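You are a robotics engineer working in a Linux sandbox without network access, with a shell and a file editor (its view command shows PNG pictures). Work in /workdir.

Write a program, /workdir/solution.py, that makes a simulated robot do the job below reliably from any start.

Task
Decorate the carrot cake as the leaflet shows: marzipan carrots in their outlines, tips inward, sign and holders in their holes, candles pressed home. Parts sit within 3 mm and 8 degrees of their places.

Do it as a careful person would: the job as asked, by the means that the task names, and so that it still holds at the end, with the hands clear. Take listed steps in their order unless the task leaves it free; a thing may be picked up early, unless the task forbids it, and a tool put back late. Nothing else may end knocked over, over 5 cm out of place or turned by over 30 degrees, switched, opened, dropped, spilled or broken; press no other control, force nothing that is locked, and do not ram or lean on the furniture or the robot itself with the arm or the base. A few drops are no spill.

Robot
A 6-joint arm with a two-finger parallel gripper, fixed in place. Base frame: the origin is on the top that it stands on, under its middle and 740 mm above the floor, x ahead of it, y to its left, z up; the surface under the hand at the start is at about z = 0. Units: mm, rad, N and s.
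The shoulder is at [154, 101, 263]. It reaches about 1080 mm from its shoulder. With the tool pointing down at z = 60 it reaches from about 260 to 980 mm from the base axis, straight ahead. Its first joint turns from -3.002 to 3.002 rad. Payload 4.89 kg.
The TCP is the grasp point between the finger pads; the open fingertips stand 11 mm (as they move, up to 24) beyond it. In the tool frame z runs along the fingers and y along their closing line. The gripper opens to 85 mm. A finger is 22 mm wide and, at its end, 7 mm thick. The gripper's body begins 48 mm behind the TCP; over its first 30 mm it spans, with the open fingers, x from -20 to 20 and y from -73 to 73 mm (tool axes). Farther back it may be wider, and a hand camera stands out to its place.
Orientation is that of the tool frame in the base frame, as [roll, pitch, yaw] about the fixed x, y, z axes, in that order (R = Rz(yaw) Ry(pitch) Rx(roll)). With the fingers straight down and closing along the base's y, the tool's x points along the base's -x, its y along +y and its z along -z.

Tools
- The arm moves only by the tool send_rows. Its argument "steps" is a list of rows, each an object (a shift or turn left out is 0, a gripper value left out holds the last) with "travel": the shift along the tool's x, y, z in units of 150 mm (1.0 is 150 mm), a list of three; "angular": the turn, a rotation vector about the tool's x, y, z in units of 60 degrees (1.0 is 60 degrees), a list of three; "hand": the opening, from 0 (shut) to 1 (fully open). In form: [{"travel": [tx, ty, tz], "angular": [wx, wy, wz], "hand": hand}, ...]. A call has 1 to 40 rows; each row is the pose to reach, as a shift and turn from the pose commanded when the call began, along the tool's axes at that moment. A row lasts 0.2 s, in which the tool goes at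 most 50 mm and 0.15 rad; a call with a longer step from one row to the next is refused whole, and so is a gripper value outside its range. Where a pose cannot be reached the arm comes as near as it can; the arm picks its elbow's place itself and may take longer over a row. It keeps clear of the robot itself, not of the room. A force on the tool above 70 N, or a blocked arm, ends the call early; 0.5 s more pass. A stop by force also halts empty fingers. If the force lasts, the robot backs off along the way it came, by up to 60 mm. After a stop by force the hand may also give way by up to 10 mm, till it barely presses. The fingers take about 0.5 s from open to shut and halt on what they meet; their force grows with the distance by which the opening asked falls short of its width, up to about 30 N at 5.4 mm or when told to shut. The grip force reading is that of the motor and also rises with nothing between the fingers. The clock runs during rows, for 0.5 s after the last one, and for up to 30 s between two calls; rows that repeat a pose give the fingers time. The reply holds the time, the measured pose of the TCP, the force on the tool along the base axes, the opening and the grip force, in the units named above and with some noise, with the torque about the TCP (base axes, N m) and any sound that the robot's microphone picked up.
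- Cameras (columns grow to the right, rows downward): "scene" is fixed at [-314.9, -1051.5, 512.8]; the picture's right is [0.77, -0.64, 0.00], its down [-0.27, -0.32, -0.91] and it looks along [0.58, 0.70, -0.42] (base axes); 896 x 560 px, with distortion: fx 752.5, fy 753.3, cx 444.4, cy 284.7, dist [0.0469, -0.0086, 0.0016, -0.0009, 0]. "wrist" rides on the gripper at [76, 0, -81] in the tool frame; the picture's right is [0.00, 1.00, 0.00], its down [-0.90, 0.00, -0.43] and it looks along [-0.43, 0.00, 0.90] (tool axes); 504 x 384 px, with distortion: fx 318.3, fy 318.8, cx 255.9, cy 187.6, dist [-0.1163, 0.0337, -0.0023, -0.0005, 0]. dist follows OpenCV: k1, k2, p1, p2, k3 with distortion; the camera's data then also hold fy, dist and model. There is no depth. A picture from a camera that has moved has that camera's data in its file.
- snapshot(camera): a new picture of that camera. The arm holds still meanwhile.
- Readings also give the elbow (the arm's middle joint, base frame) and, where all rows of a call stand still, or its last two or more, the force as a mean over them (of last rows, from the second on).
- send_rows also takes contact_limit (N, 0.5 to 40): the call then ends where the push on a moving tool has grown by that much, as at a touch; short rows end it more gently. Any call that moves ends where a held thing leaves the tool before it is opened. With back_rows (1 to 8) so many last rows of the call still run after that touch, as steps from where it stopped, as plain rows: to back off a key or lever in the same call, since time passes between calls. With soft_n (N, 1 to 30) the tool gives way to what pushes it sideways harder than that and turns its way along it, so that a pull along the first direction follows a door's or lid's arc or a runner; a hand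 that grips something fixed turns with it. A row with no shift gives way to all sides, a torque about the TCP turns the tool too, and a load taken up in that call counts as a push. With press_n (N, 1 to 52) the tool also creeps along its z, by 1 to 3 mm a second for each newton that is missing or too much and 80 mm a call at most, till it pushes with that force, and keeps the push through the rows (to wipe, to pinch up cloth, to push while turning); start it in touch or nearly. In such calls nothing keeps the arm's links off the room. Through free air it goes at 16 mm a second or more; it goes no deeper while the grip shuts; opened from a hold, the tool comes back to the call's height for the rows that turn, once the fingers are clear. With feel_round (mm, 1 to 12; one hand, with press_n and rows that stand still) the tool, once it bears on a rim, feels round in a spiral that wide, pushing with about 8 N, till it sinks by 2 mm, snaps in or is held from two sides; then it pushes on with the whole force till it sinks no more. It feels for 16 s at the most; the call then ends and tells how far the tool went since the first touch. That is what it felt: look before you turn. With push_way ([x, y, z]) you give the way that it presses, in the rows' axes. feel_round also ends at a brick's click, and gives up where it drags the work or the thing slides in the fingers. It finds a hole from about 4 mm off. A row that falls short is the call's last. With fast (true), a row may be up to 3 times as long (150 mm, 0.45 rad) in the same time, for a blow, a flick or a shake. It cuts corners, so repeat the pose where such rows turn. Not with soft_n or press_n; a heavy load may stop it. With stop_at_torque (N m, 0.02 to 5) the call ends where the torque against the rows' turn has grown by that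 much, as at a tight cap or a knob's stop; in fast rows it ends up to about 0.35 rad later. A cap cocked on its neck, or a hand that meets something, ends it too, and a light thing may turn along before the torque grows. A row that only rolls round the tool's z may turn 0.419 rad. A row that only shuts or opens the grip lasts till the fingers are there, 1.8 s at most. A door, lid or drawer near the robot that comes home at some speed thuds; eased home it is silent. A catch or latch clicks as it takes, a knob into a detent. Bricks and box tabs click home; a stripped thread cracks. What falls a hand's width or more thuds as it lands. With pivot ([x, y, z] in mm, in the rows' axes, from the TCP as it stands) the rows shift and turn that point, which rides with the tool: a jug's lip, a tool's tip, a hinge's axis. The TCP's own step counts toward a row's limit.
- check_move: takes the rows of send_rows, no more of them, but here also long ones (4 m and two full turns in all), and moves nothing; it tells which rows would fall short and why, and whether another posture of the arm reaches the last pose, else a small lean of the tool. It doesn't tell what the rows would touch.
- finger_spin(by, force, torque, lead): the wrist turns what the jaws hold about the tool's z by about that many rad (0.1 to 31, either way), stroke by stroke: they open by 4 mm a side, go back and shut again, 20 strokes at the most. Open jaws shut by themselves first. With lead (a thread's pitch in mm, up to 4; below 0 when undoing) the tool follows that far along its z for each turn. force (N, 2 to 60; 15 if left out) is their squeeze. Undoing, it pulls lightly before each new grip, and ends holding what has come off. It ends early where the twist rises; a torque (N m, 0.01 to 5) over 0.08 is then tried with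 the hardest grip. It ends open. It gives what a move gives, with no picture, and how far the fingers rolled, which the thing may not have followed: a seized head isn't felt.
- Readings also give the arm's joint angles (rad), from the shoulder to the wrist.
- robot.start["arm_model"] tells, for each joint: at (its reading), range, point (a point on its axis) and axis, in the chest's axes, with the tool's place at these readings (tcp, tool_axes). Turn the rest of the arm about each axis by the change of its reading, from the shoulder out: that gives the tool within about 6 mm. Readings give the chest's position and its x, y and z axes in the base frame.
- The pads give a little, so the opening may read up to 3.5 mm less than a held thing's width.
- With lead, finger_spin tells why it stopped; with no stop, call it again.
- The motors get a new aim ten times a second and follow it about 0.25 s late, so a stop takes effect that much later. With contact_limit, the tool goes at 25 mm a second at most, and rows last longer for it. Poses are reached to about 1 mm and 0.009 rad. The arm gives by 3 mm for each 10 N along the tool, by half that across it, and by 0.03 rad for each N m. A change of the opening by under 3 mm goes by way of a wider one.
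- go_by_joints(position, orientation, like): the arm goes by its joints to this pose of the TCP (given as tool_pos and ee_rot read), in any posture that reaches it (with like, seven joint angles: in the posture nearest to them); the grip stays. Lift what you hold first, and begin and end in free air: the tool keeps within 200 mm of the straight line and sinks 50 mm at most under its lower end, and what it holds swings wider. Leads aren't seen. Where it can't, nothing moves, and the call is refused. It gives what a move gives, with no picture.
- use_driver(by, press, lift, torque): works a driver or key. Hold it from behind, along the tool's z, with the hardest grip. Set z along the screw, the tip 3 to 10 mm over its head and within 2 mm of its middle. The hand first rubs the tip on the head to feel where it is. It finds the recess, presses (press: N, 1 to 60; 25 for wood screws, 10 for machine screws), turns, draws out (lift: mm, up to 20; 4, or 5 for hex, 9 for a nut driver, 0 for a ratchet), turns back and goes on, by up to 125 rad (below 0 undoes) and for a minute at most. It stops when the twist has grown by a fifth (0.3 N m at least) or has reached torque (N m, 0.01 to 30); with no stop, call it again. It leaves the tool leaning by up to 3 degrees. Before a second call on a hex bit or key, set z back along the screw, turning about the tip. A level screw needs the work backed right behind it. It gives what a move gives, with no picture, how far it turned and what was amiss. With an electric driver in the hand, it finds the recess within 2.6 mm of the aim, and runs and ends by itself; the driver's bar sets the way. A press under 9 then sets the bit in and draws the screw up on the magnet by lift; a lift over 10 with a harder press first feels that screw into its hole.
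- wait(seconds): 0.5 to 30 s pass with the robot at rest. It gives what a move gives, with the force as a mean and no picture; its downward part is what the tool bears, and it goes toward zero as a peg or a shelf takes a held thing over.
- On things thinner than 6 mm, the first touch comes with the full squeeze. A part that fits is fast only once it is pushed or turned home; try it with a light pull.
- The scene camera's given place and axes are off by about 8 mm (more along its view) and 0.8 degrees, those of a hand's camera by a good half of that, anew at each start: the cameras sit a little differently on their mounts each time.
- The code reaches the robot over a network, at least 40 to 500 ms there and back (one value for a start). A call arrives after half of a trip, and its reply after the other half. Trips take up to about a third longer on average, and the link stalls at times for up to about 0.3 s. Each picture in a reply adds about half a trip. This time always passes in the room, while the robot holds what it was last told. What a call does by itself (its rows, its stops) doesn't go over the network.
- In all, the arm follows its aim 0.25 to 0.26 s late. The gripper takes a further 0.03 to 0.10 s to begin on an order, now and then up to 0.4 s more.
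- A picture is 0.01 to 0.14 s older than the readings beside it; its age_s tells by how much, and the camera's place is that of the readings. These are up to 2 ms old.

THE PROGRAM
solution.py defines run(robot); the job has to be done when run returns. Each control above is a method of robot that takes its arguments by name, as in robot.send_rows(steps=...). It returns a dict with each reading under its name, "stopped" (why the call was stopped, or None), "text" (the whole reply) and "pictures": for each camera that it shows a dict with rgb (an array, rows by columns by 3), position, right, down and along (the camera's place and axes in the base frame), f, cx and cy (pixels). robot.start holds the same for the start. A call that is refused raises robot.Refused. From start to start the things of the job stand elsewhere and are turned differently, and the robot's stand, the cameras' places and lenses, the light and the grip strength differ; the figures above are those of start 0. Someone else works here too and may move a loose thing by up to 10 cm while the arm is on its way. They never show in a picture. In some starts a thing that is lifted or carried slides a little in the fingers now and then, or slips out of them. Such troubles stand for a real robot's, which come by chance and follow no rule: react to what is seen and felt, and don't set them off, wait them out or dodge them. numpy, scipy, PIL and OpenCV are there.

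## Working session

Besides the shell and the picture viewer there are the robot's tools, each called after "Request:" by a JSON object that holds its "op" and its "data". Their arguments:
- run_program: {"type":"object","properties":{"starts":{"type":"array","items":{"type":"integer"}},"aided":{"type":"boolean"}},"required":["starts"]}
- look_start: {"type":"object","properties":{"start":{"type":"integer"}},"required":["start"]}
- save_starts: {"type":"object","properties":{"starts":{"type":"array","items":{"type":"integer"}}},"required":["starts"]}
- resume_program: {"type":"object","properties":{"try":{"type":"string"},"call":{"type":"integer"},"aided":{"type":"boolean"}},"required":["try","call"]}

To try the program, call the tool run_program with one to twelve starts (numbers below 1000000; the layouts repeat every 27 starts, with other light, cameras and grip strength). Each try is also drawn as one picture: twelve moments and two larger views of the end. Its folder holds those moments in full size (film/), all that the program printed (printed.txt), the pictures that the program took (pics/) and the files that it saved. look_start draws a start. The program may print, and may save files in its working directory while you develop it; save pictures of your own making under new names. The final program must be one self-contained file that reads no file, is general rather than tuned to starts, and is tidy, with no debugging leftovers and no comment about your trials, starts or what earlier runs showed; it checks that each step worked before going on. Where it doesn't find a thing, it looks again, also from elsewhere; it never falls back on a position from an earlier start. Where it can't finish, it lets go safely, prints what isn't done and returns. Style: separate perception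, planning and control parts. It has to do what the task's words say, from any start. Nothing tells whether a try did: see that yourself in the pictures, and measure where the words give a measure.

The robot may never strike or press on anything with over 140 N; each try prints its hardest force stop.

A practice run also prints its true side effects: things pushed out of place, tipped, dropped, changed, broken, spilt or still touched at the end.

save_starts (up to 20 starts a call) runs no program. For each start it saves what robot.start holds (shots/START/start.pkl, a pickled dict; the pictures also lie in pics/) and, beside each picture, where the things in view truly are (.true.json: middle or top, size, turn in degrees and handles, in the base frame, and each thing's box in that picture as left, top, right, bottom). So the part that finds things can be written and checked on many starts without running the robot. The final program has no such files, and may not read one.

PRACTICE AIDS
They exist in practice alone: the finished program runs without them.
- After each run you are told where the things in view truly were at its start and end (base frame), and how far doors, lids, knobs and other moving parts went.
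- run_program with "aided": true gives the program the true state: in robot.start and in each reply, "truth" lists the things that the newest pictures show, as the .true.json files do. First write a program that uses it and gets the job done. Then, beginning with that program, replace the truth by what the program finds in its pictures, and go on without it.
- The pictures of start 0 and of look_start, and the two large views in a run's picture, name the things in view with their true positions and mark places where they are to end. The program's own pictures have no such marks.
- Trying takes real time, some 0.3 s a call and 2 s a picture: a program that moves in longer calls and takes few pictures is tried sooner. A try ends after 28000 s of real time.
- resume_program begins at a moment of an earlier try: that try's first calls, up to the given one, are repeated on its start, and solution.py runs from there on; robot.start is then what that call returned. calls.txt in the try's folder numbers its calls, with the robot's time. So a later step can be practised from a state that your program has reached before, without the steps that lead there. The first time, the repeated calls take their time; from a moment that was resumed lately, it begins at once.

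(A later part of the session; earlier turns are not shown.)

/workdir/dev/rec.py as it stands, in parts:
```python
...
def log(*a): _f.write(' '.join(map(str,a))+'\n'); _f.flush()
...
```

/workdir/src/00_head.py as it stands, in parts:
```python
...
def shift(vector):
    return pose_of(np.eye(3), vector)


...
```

Request:
{"op": "run_program", "data": {"starts": [8,9,14,18,19,20,26,16,0,13,5,12], "aided": true}}

```text
start 8: the program ran to its end; ended at 885 s after 543 calls; force stops 0; side effects: none; picture: runs/015_start8/film.png
truly, at the start (base frame, mm): carrot cake middle [485.0, -191.0, 46.0], turned 97.0 degrees; candle holder middle [404.0, -399.0, 18.0], turned 24.0 degrees; candle holder middle [254.0, -445.0, 19.0], turned -72.0 degrees; candle holder middle [197.0, -313.0, 17.0], turned 155.0 degrees; candle holder middle [161.0, -315.0, 8.0], turned -111.0 degrees; marzipan carrot middle [777.0, -400.0, 7.0], turned -73.0 degrees; marzipan carrot middle [660.0, -154.0, 7.0], turned 1.0 degrees; marzipan carrot middle [724.0, -240.0, 7.0], turned -92.0 degrees; birthday sign middle [660.0, -409.0, 48.0], turned -180.0 degrees; birthday candle middle [270.0, -207.0, 41.0], turned 0.0 degrees; birthday candle middle [270.0, -262.0, 41.0], turned 0.0 degrees; birthday candle middle [270.0, -317.0, 41.0], turned 0.0 degrees; birthday candle middle [270.0, -372.0, 41.0], turned 0.0 degrees; leaflet middle [480.0, -572.0, 133.0], turned 180.0 degrees
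truly, at the end (base frame, mm): carrot cake middle [485.0, -191.0, 46.0], turned 97.0 degrees; candle holder middle [404.0, -400.0, 18.0], turned 24.0 degrees; candle holder middle [253.0, -445.0, 19.0], turned -72.0 degrees; candle holder middle [197.0, -313.0, 17.0], turned 155.0 degrees; candle holder middle [161.0, -315.0, 8.0], turned -111.0 degrees; marzipan carrot middle [491.0, -234.0, 85.0], turned -84.0 degrees; marzipan carrot middle [528.0, -187.0, 85.0], turned 7.0 degrees; marzipan carrot middle [862.0, -243.0, 7.0], turned -89.0 degrees; birthday sign middle [660.0, -409.0, 48.0], turned 180.0 degrees; birthday candle middle [270.0, -207.0, 41.0], turned 0.0 degrees; birthday candle middle [270.0, -262.0, 41.0], turned 0.0 degrees; birthday candle middle [270.0, -317.0, 41.0], turned 0.0 degrees; birthday candle middle [270.0, -372.0, 41.0], turned 0.0 degrees; cake board middle [480.0, -312.0, 16.0], turned 180.0 degrees; leaflet middle [480.0, -572.0, 133.0], turned 180.0 degrees
Stopped: no further carrot is to be seen. Not on the cake: 1 carrot(s), 4 holder(s), 1 sign(s), 4 candle(s).

start 9: the program ran to its end; ended at 1361 s after 809 calls; force stops 0; side effects: none; picture: runs/015_start9/film.png
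truly, at the start (base frame, mm): carrot cake middle [100.0, -450.0, 46.0], turned 7.0 degrees; candle holder middle [159.0, -639.0, 18.0], turned 79.0 degrees; candle holder middle [24.0, -579.0, 17.0], turned 33.0 degrees; candle holder middle [215.0, -707.0, 10.0], turned -25.0 degrees; candle holder middle [345.0, -316.0, 18.0], turned -161.0 degrees; marzipan carrot middle [62.0, -305.0, 17.0], turned -151.0 degrees; marzipan carrot middle [327.0, -485.0, 17.0], turned -133.0 degrees; marzipan carrot middle [262.0, -571.0, 17.0], turned 100.0 degrees; birthday sign middle [301.0, -282.0, 48.0], turned -89.0 degrees; birthday candle middle [108.0, -676.0, 41.0], turned 91.0 degrees; birthday candle middle [163.0, -675.0, 41.0], turned 91.0 degrees; birthday candle middle [218.0, -674.0, 41.0], turned 91.0 degrees; birthday candle middle [273.0, -673.0, 41.0], turned 91.0 degrees; cake board middle [208.0, -464.0, 16.0], turned -89.0 degrees
truly, at the end (base frame, mm): carrot cake middle [100.0, -450.0, 46.0], turned 7.0 degrees; candle holder middle [67.0, -493.0, 77.0], turned 137.0 degrees; candle holder middle [143.0, -484.0, 77.0], turned 4.0 degrees; candle holder middle [57.0, -417.0, 77.0], turned 135.0 degrees; candle holder middle [133.0, -407.0, 77.0], turned -169.0 degrees; marzipan carrot middle [57.0, -457.0, 85.0], turned -173.0 degrees; marzipan carrot middle [107.0, -493.0, 85.0], turned -82.0 degrees; marzipan carrot middle [144.0, -444.0, 85.0], turned 7.0 degrees; birthday sign middle [93.0, -386.0, 92.0], turned 7.0 degrees; birthday candle middle [67.0, -493.0, 115.0], turned -112.0 degrees; birthday candle middle [143.0, -484.0, 115.0], turned 83.0 degrees; birthday candle middle [133.0, -407.0, 115.0], turned -82.0 degrees; birthday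 candle middle [57.0, -417.0, 115.0], turned -28.0 degrees; cake board middle [209.0, -464.0, 16.0], turned -89.0 degrees; leaflet middle [472.0, -470.0, 133.0], turned -90.0 degrees
The cake is decorated.

start 14: the program ran to its end; ended at 1620 s after 977 calls; force stops 0; side effects: none; picture: runs/015_start14/film.png
truly, at the start (base frame, mm): carrot cake middle [312.0, -420.0, 46.0], turned -90.0 degrees; candle holder middle [287.0, -602.0, 18.0], turned -109.0 degrees; candle holder middle [382.0, -750.0, 8.0], turned 61.0 degrees; candle holder middle [442.0, -335.0, 18.0], turned 110.0 degrees; candle holder middle [181.0, -458.0, 18.0], turned -179.0 degrees; marzipan carrot middle [66.0, -251.0, 7.0], turned -110.0 degrees; marzipan carrot middle [88.0, -474.0, 7.0], turned -43.0 degrees; marzipan carrot middle [251.0, -234.0, 17.0], turned 60.0 degrees; birthday sign middle [409.0, -240.0, 48.0], turned -90.0 degrees; birthday candle middle [207.0, -630.0, 41.0], turned 90.0 degrees; birthday candle middle [262.0, -630.0, 41.0], turned 90.0 degrees; birthday candle middle [317.0, -630.0, 41.0], turned 90.0 degrees; birthday candle middle [372.0, -630.0, 41.0], turned 90.0 degrees; cake board middle [312.0, -420.0, 16.0], turned -90.0 degrees
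truly, at the end (base frame, mm): carrot cake middle [312.0, -420.0, 46.0], turned -90.0 degrees; candle holder middle [351.0, -458.0, 77.0], turned 16.0 degrees; candle holder middle [274.0, -458.0, 77.0], turned 138.0 degrees; candle holder middle [274.0, -382.0, 77.0], turned 164.0 degrees; marzipan carrot middle [268.0, -418.0, 85.0], turned 179.0 degrees; marzipan carrot middle [312.0, -464.0, 85.0], turned -91.0 degrees; marzipan carrot middle [312.0, -376.0, 85.0], turned 92.0 degrees; birthday sign middle [375.0, -420.0, 92.0], turned -90.0 degrees; birthday candle middle [351.0, -458.0, 115.0], turned 104.0 degrees; birthday candle middle [274.0, -382.0, 115.0], turned 164.0 degrees; birthday candle middle [274.0, -458.0, 115.0], turned -180.0 degrees; cake board middle [312.0, -420.0, 16.0], turned -90.0 degrees; leaflet middle [572.0, -420.0, 133.0], turned -90.0 degrees
The cake is decorated.

start 18: the program ran to its end; ended at 1277 s after 673 calls; force stops 0; side effects: none; picture: runs/015_start18/film.png
truly, at the start (base frame, mm): carrot cake middle [312.0, -420.0, 46.0], turned -90.0 degrees; candle holder middle [167.0, -516.0, 18.0], turned -107.0 degrees; candle holder middle [406.0, -606.0, 18.0], turned -104.0 degrees; candle holder middle [335.0, -289.0, 18.0], turned 93.0 degrees; candle holder middle [446.0, -647.0, 18.0], turned 124.0 degrees; marzipan carrot middle [154.0, -229.0, 7.0], turned 89.0 degrees; marzipan carrot middle [440.0, -233.0, 17.0], turned 92.0 degrees; marzipan carrot middle [182.0, -278.0, 17.0], turned 172.0 degrees; birthday sign middle [409.0, -240.0, 48.0], turned -90.0 degrees; birthday candle middle [207.0, -630.0, 41.0], turned 90.0 degrees; birthday candle middle [262.0, -630.0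, 41.0], turned 90.0 degrees; birthday candle middle [317.0, -630.0, 41.0], turned 90.0 degrees; birthday candle middle [372.0, -630.0, 41.0], turned 90.0 degrees; leaflet middle [572.0, -420.0, 133.0], turned -90.0 degrees
truly, at the end (base frame, mm): carrot cake middle [311.0, -420.0, 46.0], turned -90.0 degrees; candle holder middle [166.0, -517.0, 18.0], turned -107.0 degrees; candle holder middle [405.0, -606.0, 18.0], turned -104.0 degrees; candle holder middle [334.0, -290.0, 18.0], turned 94.0 degrees; candle holder middle [445.0, -646.0, 18.0], turned 125.0 degrees; marzipan carrot middle [150.0, -229.0, 5.0], turned 88.0 degrees; marzipan carrot middle [310.0, -377.0, 85.0], turned 92.0 degrees; marzipan carrot middle [311.0, -463.0, 85.0], turned -91.0 degrees; birthday sign middle [403.0, -240.0, 48.0], turned -90.0 degrees; birthday candle middle [207.0, -631.0, 41.0], turned 90.0 degrees; birthday candle middle [262.0, -630.0, 41.0], turned 90.0 degrees; birthday candle middle [317.0, -630.0, 41.0], turned 90.0 degrees; birthday candle middle [372.0, -630.0, 41.0], turned 90.0 degrees; cake board middle [311.0, -420.0, 16.0], turned -90.0 degrees; leaflet middle [572.0, -420.0, 133.0], turned -90.0 degrees
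Stopped: it has taken too many tries. Not on the cake: 1 carrot(s), 4 holder(s), 1 sign(s), 4 candle(s).

start 19: the program ran to its end; ended at 1592 s after 712 calls; force stops 0; side effects: none; picture: runs/015_start19/film.png
truly, at the start (base frame, mm): carrot cake middle [212.0, -420.0, 46.0], turned -90.0 degrees; candle holder middle [63.0, -760.0, 8.0], turned 166.0 degrees; candle holder middle [287.0, -771.0, 8.0], turned 166.0 degrees; candle holder middle [353.0, -670.0, 17.0], turned -137.0 degrees; candle holder middle [105.0, -676.0, 8.0], turned -98.0 degrees; marzipan carrot middle [-17.0, -423.0, 7.0], turned -52.0 degrees; marzipan carrot middle [351.0, -164.0, 7.0], turned -33.0 degrees; marzipan carrot middle [162.0, -147.0, 7.0], turned -18.0 degrees; birthday sign middle [309.0, -240.0, 48.0], turned -90.0 degrees; birthday candle middle [107.0, -630.0, 41.0], turned 90.0 degrees; birthday candle middle [162.0, -630.0, 41.0], turned 90.0 degrees; birthday candle middle [217.0, -630.0, 41.0], turned 90.0 degrees; birthday candle middle [272.0, -630.0, 41.0], turned 90.0 degrees; cake board middle [212.0, -420.0, 16.0], turned -90.0 degrees
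truly, at the end (base frame, mm): carrot cake middle [212.0, -420.0, 46.0], turned -90.0 degrees; candle holder middle [63.0, -760.0, 8.0], turned 166.0 degrees; candle holder middle [287.0, -771.0, 8.0], turned 166.0 degrees; candle holder middle [353.0, -670.0, 17.0], turned -137.0 degrees; candle holder middle [105.0, -676.0, 8.0], turned -98.0 degrees; marzipan carrot middle [212.0, -463.0, 85.0], turned -89.0 degrees; marzipan carrot middle [370.0, -406.0, 5.0], turned 90.0 degrees; marzipan carrot middle [149.0, -143.0, 7.0], turned -36.0 degrees; birthday sign middle [310.0, -240.0, 48.0], turned -90.0 degrees; birthday candle middle [107.0, -630.0, 41.0], turned 90.0 degrees; birthday candle middle [162.0, -630.0, 41.0], turned 90.0 degrees; birthday candle middle [217.0, -630.0, 41.0], turned 90.0 degrees; birthday candle middle [272.0, -630.0, 41.0], turned 90.0 degrees; leaflet middle [474.0, -435.0, 133.0], turned -91.0 degrees; cake board middle [212.0, -420.0, 16.0], turned -90.0 degrees
Stopped: it has taken too many tries. Not on the cake: 2 carrot(s), 4 holder(s), 1 sign(s), 4 candle(s).

start 20: the program ran to its end; ended at 1536 s after 956 calls; force stops 0; side effects: none; picture: runs/015_start20/film.png
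truly, at the start (base frame, mm): carrot cake middle [262.0, -470.0, 46.0], turned -90.0 degrees; candle holder middle [107.0, -387.0, 11.0], turned -135.0 degrees; candle holder middle [220.0, -778.0, 17.0], turned -66.0 degrees; candle holder middle [-6.0, -526.0, 8.0], turned 83.0 degrees; candle holder middle [55.0, -614.0, 17.0], turned 168.0 degrees; marzipan carrot middle [267.0, -330.0, 17.0], turned -85.0 degrees; marzipan carrot middle [93.0, -305.0, 5.0], turned -105.0 degrees; marzipan carrot middle [105.0, -447.0, 13.0], turned -132.0 degrees; birthday sign middle [359.0, -290.0, 48.0], turned -90.0 degrees; birthday candle middle [157.0, -680.0, 41.0], turned 90.0 degrees; birthday candle middle [212.0, -680.0, 41.0], turned 90.0 degrees; birthday candle middle [267.0, -680.0, 41.0], turned 90.0 degrees; birthday candle middle [322.0, -680.0, 41.0], turned 90.0 degrees; leaflet middle [522.0, -470.0, 133.0], turned -90.0 degrees; cake board middle [262.0, -470.0, 16.0], turned -90.0 degrees
truly, at the end (base frame, mm): carrot cake middle [262.0, -470.0, 46.0], turned -90.0 degrees; candle holder middle [224.0, -508.0, 77.0], turned 92.0 degrees; candle holder middle [300.0, -509.0, 77.0], turned -63.0 degrees; candle holder middle [224.0, -432.0, 77.0], turned 90.0 degrees; candle holder middle [300.0, -432.0, 77.0], turned 107.0 degrees; marzipan carrot middle [263.0, -515.0, 85.0], turned -90.0 degrees; marzipan carrot middle [218.0, -470.0, 85.0], turned 180.0 degrees; marzipan carrot middle [262.0, -426.0, 85.0], turned 92.0 degrees; birthday sign middle [325.0, -470.0, 92.0], turned -90.0 degrees; birthday candle middle [300.0, -432.0, 115.0], turned 136.0 degrees; birthday candle middle [224.0, -508.0, 115.0], turned 93.0 degrees; birthday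 candle middle [300.0, -509.0, 115.0], turned 91.0 degrees; birthday candle middle [224.0, -432.0, 115.0], turned 75.0 degrees; cake board middle [262.0, -470.0, 16.0], turned -90.0 degrees; leaflet middle [522.0, -470.0, 133.0], turned -90.0 degrees
The cake is decorated.

start 26: the program ran to its end; ended at 3059 s after 1848 calls; force stops 0; side effects: none; picture: runs/015_start26/film.png
truly, at the start (base frame, mm): carrot cake middle [262.0, -470.0, 46.0], turned -90.0 degrees; candle holder middle [126.0, -660.0, 18.0], turned -157.0 degrees; candle holder middle [122.0, -699.0, 18.0], turned 101.0 degrees; candle holder middle [98.0, -594.0, 17.0], turned -101.0 degrees; candle holder middle [331.0, -725.0, 8.0], turned 111.0 degrees; marzipan carrot middle [101.0, -312.0, 7.0], turned -91.0 degrees; marzipan carrot middle [220.0, -290.0, 17.0], turned -82.0 degrees; marzipan carrot middle [121.0, -410.0, 17.0], turned 108.0 degrees; birthday sign middle [359.0, -290.0, 48.0], turned -90.0 degrees; birthday candle middle [157.0, -680.0, 41.0], turned 90.0 degrees; birthday candle middle [212.0, -680.0, 41.0], turned 90.0 degrees; birthday candle middle [267.0, -680.0, 41.0], turned 90.0 degrees; birthday candle middle [322.0, -680.0, 41.0], turned 90.0 degrees; cake board middle [262.0, -470.0, 16.0], turned -90.0 degrees; leaflet middle [522.0, -470.0, 133.0], turned -90.0 degrees
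truly, at the end (base frame, mm): carrot cake middle [262.0, -470.0, 46.0], turned -90.0 degrees; candle holder middle [300.0, -431.0, 77.0], turned -132.0 degrees; candle holder middle [224.0, -432.0, 77.0], turned 165.0 degrees; candle holder middle [224.0, -509.0, 77.0], turned 123.0 degrees; candle holder middle [188.0, -851.0, 8.0], turned 89.0 degrees; marzipan carrot middle [219.0, -469.0, 85.0], turned -180.0 degrees; marzipan carrot middle [262.0, -514.0, 85.0], turned -90.0 degrees; marzipan carrot middle [262.0, -426.0, 85.0], turned 90.0 degrees; birthday sign middle [359.0, -290.0, 48.0], turned -90.0 degrees; birthday candle middle [157.0, -680.0, 41.0], turned 90.0 degrees; birthday candle middle [212.0, -680.0, 41.0], turned 90.0 degrees; birthday candle middle [267.0, -680.0, 41.0], turned 90.0 degrees; birthday candle middle [322.0, -680.0, 41.0], turned 90.0 degrees; cake board middle [262.0, -470.0, 16.0], turned -90.0 degrees; leaflet middle [522.0, -470.0, 133.0], turned -90.0 degrees
Stopped: it has taken too many tries. Not on the cake: 1 holder(s), 1 sign(s), 4 candle(s).

start 16: the program ran to its end; ended at 2028 s after 1195 calls; force stops 0; side effects: none; picture: runs/015_start16/film.png
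truly, at the start (base frame, mm): carrot cake middle [212.0, -470.0, 46.0], turned -90.0 degrees; candle holder middle [60.0, -324.0, 12.0], turned 28.0 degrees; candle holder middle [54.0, -300.0, 8.0], turned -15.0 degrees; candle holder middle [186.0, -737.0, 7.0], turned -46.0 degrees; candle holder middle [274.0, -340.0, 18.0], turned -78.0 degrees; marzipan carrot middle [238.0, -150.0, 7.0], turned -68.0 degrees; marzipan carrot middle [311.0, -195.0, 7.0], turned 175.0 degrees; marzipan carrot middle [42.0, -516.0, 7.0], turned 102.0 degrees; birthday sign middle [309.0, -290.0, 48.0], turned -90.0 degrees; birthday candle middle [107.0, -680.0, 41.0], turned 90.0 degrees; birthday candle middle [162.0, -680.0, 41.0], turned 90.0 degrees; birthday candle middle [217.0, -680.0, 41.0], turned 90.0 degrees; birthday candle middle [272.0, -680.0, 41.0], turned 90.0 degrees; leaflet middle [472.0, -470.0, 133.0], turned -90.0 degrees; cake board middle [212.0, -470.0, 16.0], turned -90.0 degrees
truly, at the end (base frame, mm): carrot cake middle [214.0, -470.0, 46.0], turned -91.0 degrees; candle holder middle [176.0, -431.0, 77.0], turned 43.0 degrees; candle holder middle [252.0, -509.0, 77.0], turned 117.0 degrees; candle holder middle [253.0, -433.0, 77.0], turned -19.0 degrees; candle holder middle [175.0, -507.0, 77.0], turned 92.0 degrees; marzipan carrot middle [170.0, -470.0, 85.0], turned 179.0 degrees; marzipan carrot middle [214.0, -513.0, 85.0], turned -91.0 degrees; marzipan carrot middle [215.0, -427.0, 85.0], turned 91.0 degrees; birthday sign middle [279.0, -471.0, 92.0], turned -91.0 degrees; birthday candle middle [253.0, -433.0, 115.0], turned 117.0 degrees; birthday candle middle [175.0, -507.0, 115.0], turned 89.0 degrees; birthday candle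 middle [252.0, -509.0, 115.0], turned 104.0 degrees; birthday candle middle [176.0, -431.0, 115.0], turned 178.0 degrees; cake board middle [213.0, -470.0, 16.0], turned -90.0 degrees; leaflet middle [472.0, -470.0, 133.0], turned -90.0 degrees
The cake is decorated.

start 0: the program ran to its end; ended at 1245 s after 686 calls; force stops 0; side effects: none; picture: runs/015_start0/film.png
truly, at the start (base frame, mm): carrot cake middle [212.0, -470.0, 46.0], turned -90.0 degrees; candle holder middle [-37.0, -366.0, 8.0], turned 68.0 degrees; candle holder middle [-14.0, -423.0, 17.0], turned 20.0 degrees; candle holder middle [330.0, -646.0, 18.0], turned 18.0 degrees; candle holder middle [73.0, -492.0, 18.0], turned 50.0 degrees; marzipan carrot middle [73.0, -430.0, 17.0], turned -79.0 degrees; marzipan carrot middle [220.0, -300.0, 17.0], turned -173.0 degrees; marzipan carrot middle [357.0, -175.0, 7.0], turned -18.0 degrees; birthday sign middle [309.0, -290.0, 48.0], turned -90.0 degrees; birthday candle middle [107.0, -680.0, 41.0], turned 90.0 degrees; birthday candle middle [162.0, -680.0, 41.0], turned 90.0 degrees; birthday candle middle [217.0, -680.0, 41.0], turned 90.0 degrees; birthday candle middle [272.0, -680.0, 41.0], turned 90.0 degrees; leaflet middle [472.0, -470.0, 133.0], turned -90.0 degrees
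truly, at the end (base frame, mm): carrot cake middle [212.0, -470.0, 46.0], turned -90.0 degrees; candle holder middle [174.0, -432.0, 77.0], turned 108.0 degrees; candle holder middle [251.0, -432.0, 77.0], turned -133.0 degrees; candle holder middle [250.0, -508.0, 77.0], turned -137.0 degrees; candle holder middle [174.0, -509.0, 77.0], turned 119.0 degrees; marzipan carrot middle [169.0, -470.0, 85.0], turned 179.0 degrees; marzipan carrot middle [212.0, -426.0, 85.0], turned 90.0 degrees; marzipan carrot middle [212.0, -514.0, 85.0], turned -90.0 degrees; birthday sign middle [276.0, -471.0, 92.0], turned -90.0 degrees; birthday candle middle [174.0, -432.0, 115.0], turned -74.0 degrees; birthday candle middle [250.0, -508.0, 115.0], turned 91.0 degrees; birthday candle middle [251.0, -432.0, 115.0], turned 91.0 degrees; birthday candle middle [174.0, -509.0, 115.0], turned 74.0 degrees; cake board middle [212.0, -470.0, 16.0], turned -90.0 degrees; leaflet middle [472.0, -470.0, 133.0], turned -90.0 degrees
The cake is decorated.

start 13: the program ran to its end; ended at 1114 s after 703 calls; force stops 0; side effects: none; picture: runs/015_start13/film.png
truly, at the start (base frame, mm): carrot cake middle [560.0, 119.0, 46.0], turned -135.0 degrees; candle holder middle [310.0, -22.0, 17.0], turned -128.0 degrees; candle holder middle [474.0, 237.0, 18.0], turned -157.0 degrees; candle holder middle [463.0, -154.0, 17.0], turned -102.0 degrees; candle holder middle [194.0, 62.0, 8.0], turned 122.0 degrees; marzipan carrot middle [777.0, 282.0, 7.0], turned 55.0 degrees; marzipan carrot middle [507.0, 415.0, 7.0], turned 84.0 degrees; marzipan carrot middle [595.0, 294.0, 17.0], turned 84.0 degrees; birthday sign middle [756.0, 178.0, 48.0], turned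 -135.0 degrees; birthday candle middle [337.0, 45.0, 41.0], turned 45.0 degrees; birthday candle middle [376.0, 6.0, 41.0], turned 45.0 degrees; birthday candle middle [415.0, -33.0, 41.0], turned 45.0 degrees; birthday candle middle [454.0, -72.0, 41.0], turned 45.0 degrees; cake board middle [560.0, 119.0, 16.0], turned -135.0 degrees; leaflet middle [744.0, -65.0, 133.0], turned -135.0 degrees
truly, at the end (base frame, mm): carrot cake middle [560.0, 119.0, 46.0], turned -135.0 degrees; candle holder middle [560.0, 64.0, 77.0], turned 83.0 degrees; candle holder middle [560.0, 172.0, 77.0], turned -121.0 degrees; candle holder middle [506.0, 119.0, 77.0], turned -54.0 degrees; candle holder middle [614.0, 119.0, 77.0], turned -145.0 degrees; marzipan carrot middle [590.0, 150.0, 85.0], turned 46.0 degrees; marzipan carrot middle [529.0, 149.0, 85.0], turned 135.0 degrees; marzipan carrot middle [528.0, 88.0, 85.0], turned -136.0 degrees; birthday sign middle [605.0, 74.0, 92.0], turned -135.0 degrees; birthday candle middle [560.0, 172.0, 115.0], turned 75.0 degrees; birthday candle middle [614.0, 119.0, 115.0], turned -74.0 degrees; birthday candle middle [506.0, 119.0, 115.0], turned 77.0 degrees; birthday candle middle [560.0, 64.0, 115.0], turned 61.0 degrees; cake board middle [560.0, 119.0, 16.0], turned -135.0 degrees; leaflet middle [744.0, -65.0, 133.0], turned -135.0 degrees
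The cake is decorated.

start 5: the program ran to its end; ended at 1921 s after 600 calls; force stops 0; side effects: none; picture: runs/015_start5/film.png
truly, at the start (base frame, mm): carrot cake middle [312.0, -420.0, 46.0], turned -90.0 degrees; candle holder middle [383.0, -799.0, 8.0], turned -152.0 degrees; candle holder middle [153.0, -564.0, 8.0], turned -7.0 degrees; candle holder middle [101.0, -544.0, 8.0], turned 125.0 degrees; candle holder middle [263.0, -532.0, 18.0], turned 1.0 degrees; marzipan carrot middle [320.0, -178.0, 13.0], turned 138.0 degrees; marzipan carrot middle [401.0, -102.0, 7.0], turned 165.0 degrees; marzipan carrot middle [171.0, -363.0, 17.0], turned -17.0 degrees; birthday sign middle [409.0, -240.0, 48.0], turned -90.0 degrees; birthday candle middle [207.0, -630.0, 41.0], turned 90.0 degrees; birthday candle middle [262.0, -630.0, 41.0], turned 90.0 degrees; birthday candle middle [317.0, -630.0, 41.0], turned 90.0 degrees; birthday candle middle [372.0, -630.0, 41.0], turned 90.0 degrees; cake board middle [312.0, -420.0, 16.0], turned -90.0 degrees
truly, at the end (base frame, mm): carrot cake middle [312.0, -420.0, 46.0], turned -90.0 degrees; candle holder middle [383.0, -799.0, 8.0], turned -152.0 degrees; candle holder middle [153.0, -564.0, 8.0], turned -7.0 degrees; candle holder middle [101.0, -544.0, 8.0], turned 125.0 degrees; candle holder middle [263.0, -532.0, 18.0], turned 1.0 degrees; marzipan carrot middle [337.0, -166.0, 5.0], turned 148.0 degrees; marzipan carrot middle [268.0, -420.0, 85.0], turned 180.0 degrees; marzipan carrot middle [311.0, -376.0, 85.0], turned 89.0 degrees; birthday sign middle [409.0, -240.0, 48.0], turned -90.0 degrees; birthday candle middle [207.0, -630.0, 41.0], turned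 90.0 degrees; birthday candle middle [262.0, -630.0, 41.0], turned 90.0 degrees; birthday candle middle [317.0, -630.0, 41.0], turned 90.0 degrees; birthday candle middle [372.0, -630.0, 41.0], turned 90.0 degrees; cake board middle [312.0, -420.0, 16.0], turned -90.0 degrees; leaflet middle [572.0, -420.0, 133.0], turned -90.0 degrees
Stopped: it has taken too many tries. Not on the cake: 1 carrot(s), 4 holder(s), 1 sign(s), 4 candle(s).

start 12: the program ran to its end; ended at 6646 s after 4169 calls; force stops 0; side effects: none; picture: runs/015_start12/film.png
truly, at the start (base frame, mm): carrot cake middle [530.0, -138.0, 44.0], turned -170.0 degrees; candle holder middle [289.0, -123.0, 17.0], turned 48.0 degrees; candle holder middle [119.0, -392.0, 8.0], turned 116.0 degrees; candle holder middle [469.0, -309.0, 18.0], turned -128.0 degrees; candle holder middle [214.0, -377.0, 8.0], turned -170.0 degrees; marzipan carrot middle [780.0, -437.0, 7.0], turned -11.0 degrees; marzipan carrot middle [772.0, -201.0, 7.0], turned -139.0 degrees; marzipan carrot middle [588.0, -434.0, 17.0], turned 20.0 degrees; birthday sign middle [660.0, -409.0, 48.0], turned -180.0 degrees; birthday candle middle [270.0, -207.0, 41.0], turned 0.0 degrees; birthday candle middle [270.0, -262.0, 41.0], turned 0.0 degrees; birthday candle middle [270.0, -317.0, 41.0], turned 0.0 degrees; birthday candle middle [270.0, -372.0, 41.0], turned 0.0 degrees; cake board middle [480.0, -312.0, 16.0], turned -180.0 degrees; leaflet middle [480.0, -572.0, 133.0], turned 180.0 degrees
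truly, at the end (base frame, mm): carrot cake middle [530.0, -136.0, 43.0], turned -170.0 degrees; candle holder middle [784.0, -79.0, 8.0], turned 45.0 degrees; candle holder middle [574.0, -163.0, 77.0], turned 163.0 degrees; candle holder middle [499.0, -176.0, 78.0], turned -21.0 degrees; candle holder middle [561.0, -88.0, 69.0], turned 17.0 degrees; marzipan carrot middle [572.0, -123.0, 81.0], turned 11.0 degrees; marzipan carrot middle [486.0, -138.0, 82.0], turned -170.0 degrees; marzipan carrot middle [522.0, -88.0, 77.0], turned 100.0 degrees; birthday sign middle [660.0, -411.0, 48.0], turned 180.0 degrees; birthday candle middle [270.0, -209.0, 41.0], turned 0.0 degrees; birthday candle middle [270.0, -264.0, 41.0], turned 0.0 degrees; birthday candle middle [270.0, -319.0, 41.0], turned 0.0 degrees; birthday candle middle [270.0, -374.0, 41.0], turned 0.0 degrees; cake board middle [480.0, -314.0, 16.0], turned 180.0 degrees; leaflet middle [480.0, -572.0, 133.0], turned 180.0 degrees
Stopped: it has taken too many tries. Not on the cake: 2 holder(s), 1 sign(s), 4 candle(s).
```

```bash
cd /workdir; cat > dev/ev.sh <<'EOF'
#!/bin/bash
# ev.sh run [from] [count] : events of a run, compact
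grep -vE '^   #|SEATED|^CAKE \[|^CONFIRM|^FINALCAKE|^BEARINGS' /workdir/runs/$1/log.txt | sed -E 's/ +/ /g; s/\[ /\[/g; s/ \]/\]/g; s/Trying again: //; s/ttilt/tt/; s/tyaw/ty/' | cut -c1-150 | awk '/^(TOOK|HOVER|LOWERED|TAKE|INHAND)/{sub(/^INHAND/,"IH"); sub(/ shift.*prior/,""); printf " | %s",$0; next}{printf "\n%s",$0}' | tail -n +${2:-1} | head -n ${3:-30} | cut -c1-${4:-260}; echo
EOF
chmod +x dev/ev.sh; for s in 8 18; do echo == $s; dev/ev.sh 015_start$s 1 14; done; grep -h real runs/015_*/log.txt
```

```text
== 8

EXAMINE carrot [723.9 -244.8 6.4] tilt 0 yaw -92 err [0.2 0.2 -0.6] tt 0 ty -92.0 | TAKE carrot grip rough w16 o32 7 pad(0,-3)
PRINT the fingers did not get hold of the carrot.
EXAMINE carrot [665.8 -154.7 6.5] tilt 0 yaw 7 err [0.9 -1.3 -0.5] tt 68 ty 1.0 | TAKE carrot grip rough w16 o32 8 pad(5,-3) | TOOK True 12.9
PRINT a move ended early: stopped in row 4: the held thing left the tool; the commanded pose is now the measured one.
EXAMINE carrot [664.9 -155.8 6.9] tilt 72 yaw -0 err [-0.1 -0.8 -0.3] tt 76 ty 0.0 | TAKE carrot grip rough w15 o31 15 pad(-0,-2) | TOOK True 14.7 | HOVER seat -1 drop 0.5 21 part tilt 35
EXAMINE carrot [661.1 -77.3 6.5] tilt 0 yaw -0 err [0.1 -0.2 -0.5] tt 0 ty 0.0 | TAKE carrot grip 0 w16 o32 0 pad(0,5) | TOOK True 15.5 | HOVER seat 1 drop 0.0 0 part tilt 0 | IH 0.90 err [0.7 -0.1 -0.1] tt 0 ty 7.0 | LOWERED True [0. 0.] 
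EXAMINE carrot [778.4 -404.6 5.1] tilt 3 yaw -73 err [0. 0.2 -1.9] tt 0 ty -73.0 | TAKE carrot grip 0 w16 o32 2 pad(0,3) | TOOK True 15.6 | HOVER seat 0 drop 0.0 0 part tilt 0 | IH 0.91 err [-0.2 -0.2 -1.7] tt 2 ty -83.0 | LOWERED True [0. 0.] 
EXAMINE carrot [723.6 -245.4 6.5] tilt 0 yaw -97 err [0.2 -0.4 -0.5] tt 0 ty -96.0 | TAKE carrot grip rough w16 o32 8 pad(-2,-3)
PRINT the fingers did not get hold of the carrot.
EXAMINE carrot [723.8 -244.9 5.] tilt 3 yaw -104 err [0. -0.1 -2.] tt 0 ty -103.0 | TAKE carrot grip rough w16 o32 15 pad(-5,-3)
PRINT the fingers did not get hold of the carrot.
EXAMINE carrot [724.5 -244.8 5.3] tilt 1 yaw -107 err [-0.1 -0.1 -1.8] tt 0 ty -107.0 | TAKE carrot grip rough w16 o32 15 pad(-2,-3)
PRINT the fingers did not get hold of the carrot.

== 18

EXAMINE carrot [440.2 -228. 18.5] tilt 13 yaw 93 err [0.4 -0. 1.4] tt 0 ty 92.0 | TAKE carrot grip rough w39 o55 0 pad(-8,1)
PRINT the fingers did not get hold of the carrot.
EXAMINE carrot [177.5 -277.2 16.6] tilt 0 yaw 173 err [0.5 0.2 -0.4] tt 1 ty 172.0 | TAKE carrot grip 0 w16 o32 0 pad(2,5) | TOOK True 15.6 | HOVER seat 1 drop 0.0 0 part tilt 0 | IH 0.88 err [-0. -0. -1.2] tt 3 ty 179.0
CAKE NOT CONFIRMED | HOVER seat 2 drop 0.0 0 part tilt 0 | IH 0.81 err [-0.6 0.4 -0.3] tt 3 ty -91.0 | LOWERED True [0. 0.] 
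EXAMINE carrot [155. -224. 8.] tilt 63 yaw 89 err [0.9 -0. 0.7] tt 68 ty 89.0 | TAKE carrot grip rough w27 o43 47^ pad(-9,-4)
PRINT the fingers did not get hold of the carrot.
EXAMINE carrot [439.8 -227.8 16.5] tilt 0 yaw 92 err [0. 0.2 -0.5] tt 0 ty 92.0 | TAKE carrot grip rough w40 o56 0 pad(-9,3) | TOOK True 16.4 | HOVER seat -1 drop 0.5 0 part tilt 0
EXAMINE carrot [350.2 -134.7 6.5] tilt 0 yaw 54 err [0.2 0.3 -0.5] tt 0 ty 53.0 | TAKE carrot grip 0 w16 o32 0 pad(0,5) | TOOK True 15.6 | HOVER seat 0 drop 0.0 0 part tilt 0 | IH 0.84 err [-0.3 -0.3 -0.2] tt 1 ty 90.0
CAKE NOT CONFIRMED | HOVER seat 0 drop 0.0 0 part tilt 0 | IH 0.85 err [-0.3 0.3 0.2] tt 1 ty 90.0 | LOWERED True [0. 0.] 
EXAMINE carrot [146.7 -224.9 5.9] tilt 127 yaw 103 err [-0.2 0.4 -0.2] tt 128 ty 105.0
EXAMINE carrot [146.6 -225. 6.] tilt 126 yaw 104 err [-0.2 0.2 -0.2] tt 128 ty 105.0
EXAMINE carrot [146.6 -225. 5.7] tilt 126 yaw 104 err [-0.2 0.3 -0.3] tt 128 ty 105.0
EXAMINE carrot [146.4 -225.1 6.1] tilt 120 yaw 104 err [-0.4 0.1 0.1] tt 128 ty 105.0 | TAKE carrot grip rough w23 o32 47v pad(8,-3) | TOOK True 7.8

real 2315 cpu 231 shots 109 clock 1244.1
real 14441 cpu 2922 shots 590 clock 6645.9
real 2174 cpu 216 shots 113 clock 1113.9
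real 3512 cpu 551 shots 169 clock 1620.2
real 3523 cpu 386 shots 213 clock 2027.5
real 2849 cpu 544 shots 185 clock 1277.3
real 3078 cpu 573 shots 183 clock 1591.8
real 2811 cpu 306 shots 148 clock 1536.0
real 4943 cpu 673 shots 255 clock 3058.8
real 4138 cpu 1181 shots 174 clock 1920.7
real 1891 cpu 268 shots 110 clock 885.3
real 2535 cpu 251 shots 128 clock 1360.6
```

```bash
cd /workdir
dev/ev.sh 015_start8 15 10; dev/ev.sh 015_start18 15 6 200; echo == 19; dev/ev.sh 015_start19 1 24 220; echo == 5; dev/ev.sh 015_start5 1 22 220
```

```text
EXAMINE carrot [724.7 -244.7 5.2] tilt 5 yaw -109 err [0.3 0.1 -1.8] tt 0 ty -108.0 | TAKE carrot grip rough w16 o32 15 pad(-5,-3)
PRINT the fingers did not get hold of the carrot.
EXAMINE carrot [733.8 -245.4 7.2] tilt 71 yaw -103 err [-0. 0.5 -0.2] tt 68 ty -102.0 | TAKE carrot grip rough w15 o31 8 pad(0,-1) | TOOK True 14.8 | HOVER seat -1 drop 0.5 13 part tilt 50
EXAMINE carrot [820.7 -280.1 5.6] tilt 46 yaw -89 err [-0.4 -0.1 -1.8] tt 54 ty -89.0 | TAKE carrot grip 0 w16 o32 4 pad(0,3) | TOOK True 15.2 | HOVER seat -1 drop 0.5 10 part tilt 35
EXAMINE carrot [858.4 -248.6 7.2] GONE
PRINT Stopped: no further carrot is to be seen. Not on the cake: 1 carrot(s), 4 holder(s), 1 sign(s), 4 candle(s).
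real 1891 cpu 268 shots 110 clock 885.3

PRINT a move ended early: stopped in row 4: the held thing left the tool; the commanded pose is now the measured one.
EXAMINE carrot [150.5 -224. 6.] tilt 128 yaw 87 err [0.3 0.1 -0.] tt 128 ty 88.0
EXAMINE carrot [150.4 -224.1 6.1] tilt 126 yaw 87 err [0.1 0.1 -0.] tt 128 ty 88.0
EXAMINE carrot [150.5 -223.9 4.9] tilt 128 yaw 87 err [0.3 0.2 -1.3] tt 128 ty 88.0
EXAMINE carrot [150.4 -224.2 6.5] tilt 120 yaw 86 err [0.1 -0.1 0.4] tt 128 ty 88.0
EXAMINE carrot [150.8 -224. 5.8] tilt 131 yaw 87 err [0.6 0.2 -0.4] tt 128 ty 88.0

== 19

EXAMINE carrot [355.3 -166.8 6.5] tilt 0 yaw -33 err [0.1 -0. -0.5] tt 0 ty -33.0 | TAKE carrot grip rough w16 o32 8 pad(-7,-2)
PRINT the fingers did not get hold of the carrot.
EXAMINE carrot [-13.8 -427.1 6.5] tilt 0 yaw -51 err [0.1 -0.2 -0.5] tt 0 ty -52.0 | TAKE carrot grip 0 w16 o32 30^ pad(-5,3) | TOOK True 15.4 | HOVER seat 2 drop 0.0 29^ part tilt 0 | IH 0.84 err [-0.3 0.4 -0.9] tt 4 ty
EXAMINE carrot [167.2 -148.8 6.6] tilt 0 yaw -17 err [0.4 -0.3 -0.4] tt 0 ty -18.0 | TAKE carrot grip rough w16 o32 29^ pad(2,-3)
PRINT the fingers did not get hold of the carrot.
EXAMINE carrot [353. -170.4 6.5] tilt 0 yaw -39 err [0.1 -0.2 -0.5] tt 0 ty -39.0 | TAKE carrot grip rough w16 o32 8 pad(-2,-3)
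PRINT the fingers did not get hold of the carrot.
EXAMINE carrot [160.6 -146.2 6.5] tilt 0 yaw -20 err [-0.1 0.4 -0.5] tt 0 ty -20.0 | TAKE carrot grip rough w22 o38 29^ pad(-2,0) | TOOK False 37.3 | TAKE carrot grip rough w22 o38 30v pad(2,0) | TOOK False 37.3 | TAKE c
PRINT the fingers did not get hold of the carrot.
EXAMINE carrot [351.6 -171. 6.6] tilt 0 yaw -40 err [-0.2 0.2 -0.4] tt 0 ty -41.0 | TAKE carrot grip rough w16 o32 7 pad(-2,-3)
PRINT the fingers did not get hold of the carrot.
EXAMINE carrot [153. -145.7 6.5] tilt 0 yaw -36 err [-0. 0.3 -0.5] tt 0 ty -36.0
EXAMINE carrot [152.9 -145.3 6.5] tilt 0 yaw -35 err [-0.2 0.5 -0.5] tt 0 ty -36.0
EXAMINE carrot [349. -172.1 6.6] tilt 0 yaw -34 err [-0.1 -0.3 -0.4] tt 0 ty -35.0 | TAKE carrot grip rough w16 o32 21^ pad(-8,-2) | TOOK True 13.7
PRINT a move ended early: stopped in row 12: the held thing left the tool; the commanded pose is now the measured one.
EXAMINE carrot [408.2 -374.8 73.] GONE
EXAMINE carrot [369.2 -402.2 10.1] tilt 126 yaw 89 err [-0.9 -1.2 5.1] tt 115 ty 90.0
EXAMINE carrot [369.2 -401. 8.5] tilt 123 yaw 87 err [-1.1 0. 2.9] tt 115 ty 90.0
EXAMINE carrot [369.1 -401. 8.3] tilt 123 yaw 87 err [-1.2 0.1 2.8] tt 115 ty 90.0
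EXAMINE carrot [369.2 -400.8 9.3] tilt 124 yaw 87 err [-1. 0.2 3.9] tt 115 ty 90.0
EXAMINE carrot [369. -400.9 8.7] tilt 123 yaw 87 err [-1.2 0.1 3.2] tt 115 ty 90.0
EXAMINE carrot [153. -145.7 6.5] tilt 0 yaw -34 err [-0.1 0.2 -0.5] tt 0 ty -36.0
EXAMINE carrot [152.9 -145.6 6.5] tilt 0 yaw -35 err [-0.2 0.2 -0.5] tt 0 ty -36.0

== 5

EXAMINE carrot [175.7 -364.5 16.5] tilt 0 yaw -17 err [-0.1 -0.1 -0.5] tt 0 ty -17.0 | TAKE carrot grip 0 w16 o32 0 pad(0,5) | TOOK True 15.7 | HOVER seat 0 drop 0.0 0 part tilt 0 | IH 0.87 err [0. 0.6 -0.7] tt 2 ty 89.0
EXAMINE carrot [316.7 -175.2 11.8] tilt 44 yaw 140 err [0. -0. 1.1] tt 40 ty 138.0 | TAKE carrot grip 0 w16 o32 17 pad(-7,1) | TOOK True 14.1
PRINT a move ended early: stopped in row 5: the held thing left the tool; the commanded pose is now the measured one.
EXAMINE carrot [396.4 -100.3 6.6] tilt 0 yaw 166 err [0.2 0.4 -0.4] tt 0 ty 165.0 | TAKE carrot grip 0 w16 o32 0 pad(0,5) | TOOK True 15.5 | HOVER seat 1 drop 0.0 0 part tilt 0 | IH 0.85 err [-0.1 0.4 -0.3] tt 1 ty 180.0
EXAMINE carrot [332.3 -164.2 7.3] tilt 148 yaw 149 err [-0.6 -0.7 0.9] tt 145 ty 148.0
EXAMINE carrot [332.5 -164.5 6.2] tilt 164 yaw 145 err [-0.5 -1.3 -0.2] tt 145 ty 148.0
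EXAMINE carrot [332.6 -164.1 7.6] tilt 150 yaw 148 err [-0.3 -0.7 1.2] tt 145 ty 148.0
picks exhausted 0 6 s
EXAMINE carrot [332.5 -164.5 6.2] tilt 164 yaw 145 err [-0.6 -1.3 -0.2] tt 145 ty 148.0
EXAMINE carrot [332.7 -164.2 7.3] tilt 150 yaw 148 err [-0.2 -0.7 0.9] tt 145 ty 148.0
picks exhausted 0 5 s
EXAMINE carrot [332.6 -164.5 6.2] tilt 164 yaw 145 err [-0.5 -1.3 -0.2] tt 145 ty 148.0
EXAMINE carrot [332.6 -164.4 6.2] tilt 164 yaw 145 err [-0.5 -1.2 -0.2] tt 145 ty 148.0
EXAMINE carrot [332.3 -164.4 6.2] tilt 164 yaw 145 err [-0.7 -1.1 -0.2] tt 145 ty 148.0
EXAMINE carrot [332.5 -164. 8.] tilt 149 yaw 148 err [-0.5 -0.5 1.6] tt 145 ty 148.0
picks exhausted 0 7 s
EXAMINE carrot [332. -164.4 6.2] tilt 164 yaw 144 err [-1.1 -1.2 -0.2] tt 145 ty 148.0
EXAMINE carrot [332.5 -163.9 7.9] tilt 145 yaw 149 err [-0.4 -0.4 1.6] tt 145 ty 148.0
picks exhausted 0 9 s
EXAMINE carrot [332.1 -164.3 6.2] tilt 164 yaw 145 err [-1. -1.1 -0.2] tt 145 ty 148.0
EXAMINE carrot [332. -164.1 6.2] tilt 164 yaw 145 err [-1.1 -0.9 -0.2] tt 145 ty 148.0
```

```bash
cd /workdir; echo == 26; dev/ev.sh 015_start26 1 400 230 | grep -vE '^CAKE NOT' | sed -n 1,26p;  echo == 12; dev/ev.sh 015_start12 1 400 330 | sed -n 6,20p
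```

```text
== 26

EXAMINE carrot [119.4 -405.4 16.5] tilt 0 yaw 108 err [-0. -0.2 -0.5] tt 0 ty 108.0 | TAKE carrot grip 0 w16 o32 0 pad(0,5) | TOOK True 15.6 | HOVER seat 0 drop 0.0 0 part tilt 0 | IH 0.87 err [0.4 -0.1 -0.8] tt 1 ty 90.0 | LOWERE
EXAMINE carrot [220.8 -294.7 16.5] tilt 0 yaw -82 err [0. 0.3 -0.5] tt 0 ty -82.0 | TAKE carrot grip 0 w16 o32 0 pad(0,5) | TOOK True 15.5 | HOVER seat 2 drop 0.0 0 part tilt 0 | IH 0.86 err [-0.6 -0.5 -0.2] tt 0 ty -90.0 | LOWERE
EXAMINE carrot [100.3 -316.7 7.3] tilt 71 yaw -89 err [-0.7 0.3 -0.1] tt 68 ty -91.0 | TAKE carrot grip rough w15 o31 47^ pad(-9,-3) | TOOK True 14.6
PRINT the hand cannot bring the carrot there.
EXAMINE carrot [90.9 -353.2 7.4] tilt 65 yaw -90 err [-0.1 -0.2 -0.1] tt 68 ty -91.0 | TAKE carrot grip rough w15 o24 14^ pad(-8,1) | TOOK True 14.7 | HOVER seat -1 drop 0.5 24^ part tilt 50
EXAMINE carrot [302.1 -169.6 7.5] tilt 67 yaw -136 err [-0.3 -0.1 0.1] tt 68 ty -137.0 | TAKE carrot grip rough w15 o31 0 pad(-2,4) | TOOK True 14.0 | HOVER seat -1 drop 4.0 17 part tilt 50
EXAMINE carrot [301.8 -169.3 7.3] tilt 59 yaw -130 err [0. -0.5 -0.1] tt 63 ty -131.0 | TAKE carrot grip rough w15 o31 0 pad(-3,4) | TOOK True 14.2 | HOVER seat -1 drop 4.0 9 part tilt 50
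EXAMINE carrot [303.5 -166.2 7.4] tilt 63 yaw -135 err [0.1 -0.7 -0.1] tt 68 ty -136.0 | TAKE carrot grip rough w15 o31 0 pad(-5,3) | TOOK True 14.5 | HOVER seat -1 drop 4.0 14 part tilt 50
EXAMINE carrot [305.2 -165.4 7.5] tilt 62 yaw -134 err [-0.4 0.2 0.] tt 68 ty -135.0 | TAKE carrot grip rough w15 o31 0 pad(-5,3) | TOOK True 14.1 | HOVER seat -1 drop 4.0 12 part tilt 50
EXAMINE carrot [303.3 -168.4 7.7] tilt 62 yaw -134 err [-0.2 0.2 0.1] tt 63 ty -135.0 | TAKE carrot grip rough w15 o31 0 pad(-5,3) | TOOK True 14.5 | HOVER seat -1 drop 0.5 13^ part tilt 50
EXAMINE carrot [300. -169.1 6.8] tilt 62 yaw -133 err [0.4 -0.4 -0.6] tt 68 ty -134.0 | TAKE carrot grip rough w15 o31 0 pad(0,3) | TOOK True 14.0 | HOVER seat -1 drop 4.0 12 part tilt 50
EXAMINE carrot [303.6 -168.4 7.] tilt 64 yaw -129 err [-0.3 -0.5 -0.4] tt 68 ty -130.0 | TAKE carrot grip rough w15 o31 0 pad(-0,2) | TOOK True 14.1 | HOVER seat -1 drop 0.5 14 part tilt 50
EXAMINE carrot [301.8 -170.6 6.5] tilt 63 yaw -131 err [0.1 0.1 -0.8] tt 68 ty -132.0 | TAKE carrot grip rough w15 o31 0 pad(0,2) | TOOK True 14.1 | HOVER seat -1 drop 0.5 13 part tilt 50
EXAMINE carrot [300.9 -171.4 7.3] tilt 67 yaw -131 err [0.1 -0.6 -0.2] tt 68 ty -132.0 | TAKE carrot grip rough w15 o31 0 pad(-2,4) | TOOK True 14.0 | HOVER seat -1 drop 4.0 17 part tilt 50
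EXAMINE carrot [299.7 -162.7 4.2] tilt 115 yaw -137 err [0.3 -0.4 -1.8] tt 115 ty -139.0
EXAMINE carrot [299.1 -162.8 6.3] tilt 115 yaw -138 err [-0.2 -0.5 0.3] tt 115 ty -139.0 | TAKE carrot grip rough w15 o31 30v pad(7,3) | TOOK True 14.2 | HOVER seat -1 drop 0.5 59^ part tilt 70
EXAMINE carrot [21.2 -691. 29.1] GONE
EXAMINE carrot [35.8 -697.8 6.5] tilt 136 yaw -47 err [-0.5 -0.2 0.3] tt 128 ty -48.0 | TAKE carrot grip 0 w16 o32 31v pad(7,3) | TOOK True 15.0 | HOVER seat -1 drop 0.5 68^ part tilt 60
EXAMINE carrot [56.9 -651. 28.] GONE
EXAMINE carrot [42.7 -633. 5.9] tilt 128 yaw 169 err [0.5 0.1 -0.1] tt 128 ty 169.0 | TAKE carrot grip rough w16 o32 59^ pad(-7,2) | TOOK False 31.6 | TAKE carrot grip rough w16 o32 60^ pad(-9,-1) | TOOK True 15.0 | HOVER seat -1 
EXAMINE carrot [90.8 -770.3 23.8] GONE
EXAMINE carrot [99.3 -731.5 6.5] tilt 0 yaw 134 err [-0.2 -0.1 -0.5] tt 0 ty 134.0 | TAKE carrot grip 0 w16 o25 0 pad(-5,4) | TOOK True 15.5 | HOVER seat 1 drop 0.0 0 part tilt 0 | IH 0.86 err [-0.5 -0.2 -0.] tt 2 ty -179.0 | LOWE
EXAMINE holder [97.5 -594.2 7.] tilt 180 yaw -50 err [-0.5 -0.2 -0.5] tt 180 ty -101.0
picks exhausted 0 19 s | TAKE holder grip 0 w16 o32 60^ pad(-9,3) | TOOK True 15.7 | HOVER seat -1 drop 9.0 31v part tilt 105
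EXAMINE holder [56.7 -770.3 18.5] GONE
== 12
EXAMINE holder [461. -302.6 18.] tilt 90 yaw 142 err [-0.5 0.6 0.] tt 92 ty -128.0 | TAKE holder grip 0 w16 o32 15v pad(0,4) | TOOK True 15.8 | HOVER seat 1 drop 6.0 70^ part tilt 6 | IH 0.12 err [0.2 0.2 0.1] tt 7 ty 143.0
CAKE NOT CONFIRMED | HOVER seat 1 drop 6.0 70^ part tilt 6 | IH 0.10 err [0. 0.5 -0.1] tt 7 ty 142.0 | LOWERED True [0. 0.] 
EXAMINE holder [289.1 -122.8 26.] tilt 0 yaw -128 err [0.1 0.2 -0.5] tt 0 ty 48.0 | TAKE holder grip 0 w16 o32 15^ pad(0,9) | TOOK True 15.9 | HOVER seat 2 drop 6.0 9^ part tilt 6 | IH 0.72 err [-0.2 0.4 -0.1] tt 6 ty 80.0
CAKE NOT CONFIRMED | HOVER seat 2 drop 3.0 12^ part tilt 6 | IH 0.70 err [0.2 0.6 0.4] tt 6 ty 110.0 | LOWERED True [0. 0.] 
DOUBT holder 1 0.50 [-2.4 0.1 3.5] [1.8 0.9 -0.] err [-1. 3.2 3.] tt 6 ty 143.0
DOUBT holder 1 0.38 [-0.4 -0.1 -0.4] [-1.8 0.8 0.] err [-1.5 0.7 -0.6] tt 6 ty 143.0
DOUBT holder 1 0.36 [-0.4 0.2 0.4] [0. 1.8 -0.] err [-0.8 1. 0.1] tt 6 ty 143.0
PRINT A holder is not in its place.
EXAMINE holder [499.2 -177.3 88.6] GONE
EXAMINE holder [290.9 -110.7 9.9] GONE
EXAMINE holder [212. -367.7 8.] tilt 90 yaw 101 err [-0.2 0. 0.] tt 90 ty -170.0 | TAKE holder grip 0 w16 o32 15v pad(0,4) | TOOK True 16.1 | HOVER seat 1 drop 6.0 69^ part tilt 6 | IH 0.11 err [-0.1 -0.1 -0.3] tt 6 ty -138.0 | LOWERED False [0. 0.]  | HOVER seat 1 drop 6.0 69^ part tilt 6 | IH 0.13 err [0.1 0.5 0.2] tt 6 ty -13
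CAKE NOT CONFIRMED | HOVER seat 1 drop 6.0 69^ part tilt 6 | IH 0.10 err [0.2 0.4 -0.2] tt 6 ty -138.0 | LOWERED False [1.6 0.]  | HOVER seat 1 drop 6.0 69^ part tilt 6 | IH 0.11 err [0.2 0.7 0.4] tt 6 ty -138.0 | LOWERED False [-1.6 0.]  | HOVER seat 1 drop 6.0 69^ part tilt 6 | IH 0.27 err [0.8 -0.2 0.5] tt 6 ty -138.0 | LOWER
PRINT the holder does not go into its place. | HOVER seat -1 drop 0.5 0 part tilt 75
DOUBT holder 2 0.38 [-0.6 0.8 4.6] [-1.2 1.6 0.] err [0.2 1.6 4.2] tt 6 ty 109.0
DOUBT holder 2 0.40 [-0.2 0.2 -0.3] [-1.4 1.8 0.] err [-0.4 0.7 -0.5] tt 6 ty 109.0
```

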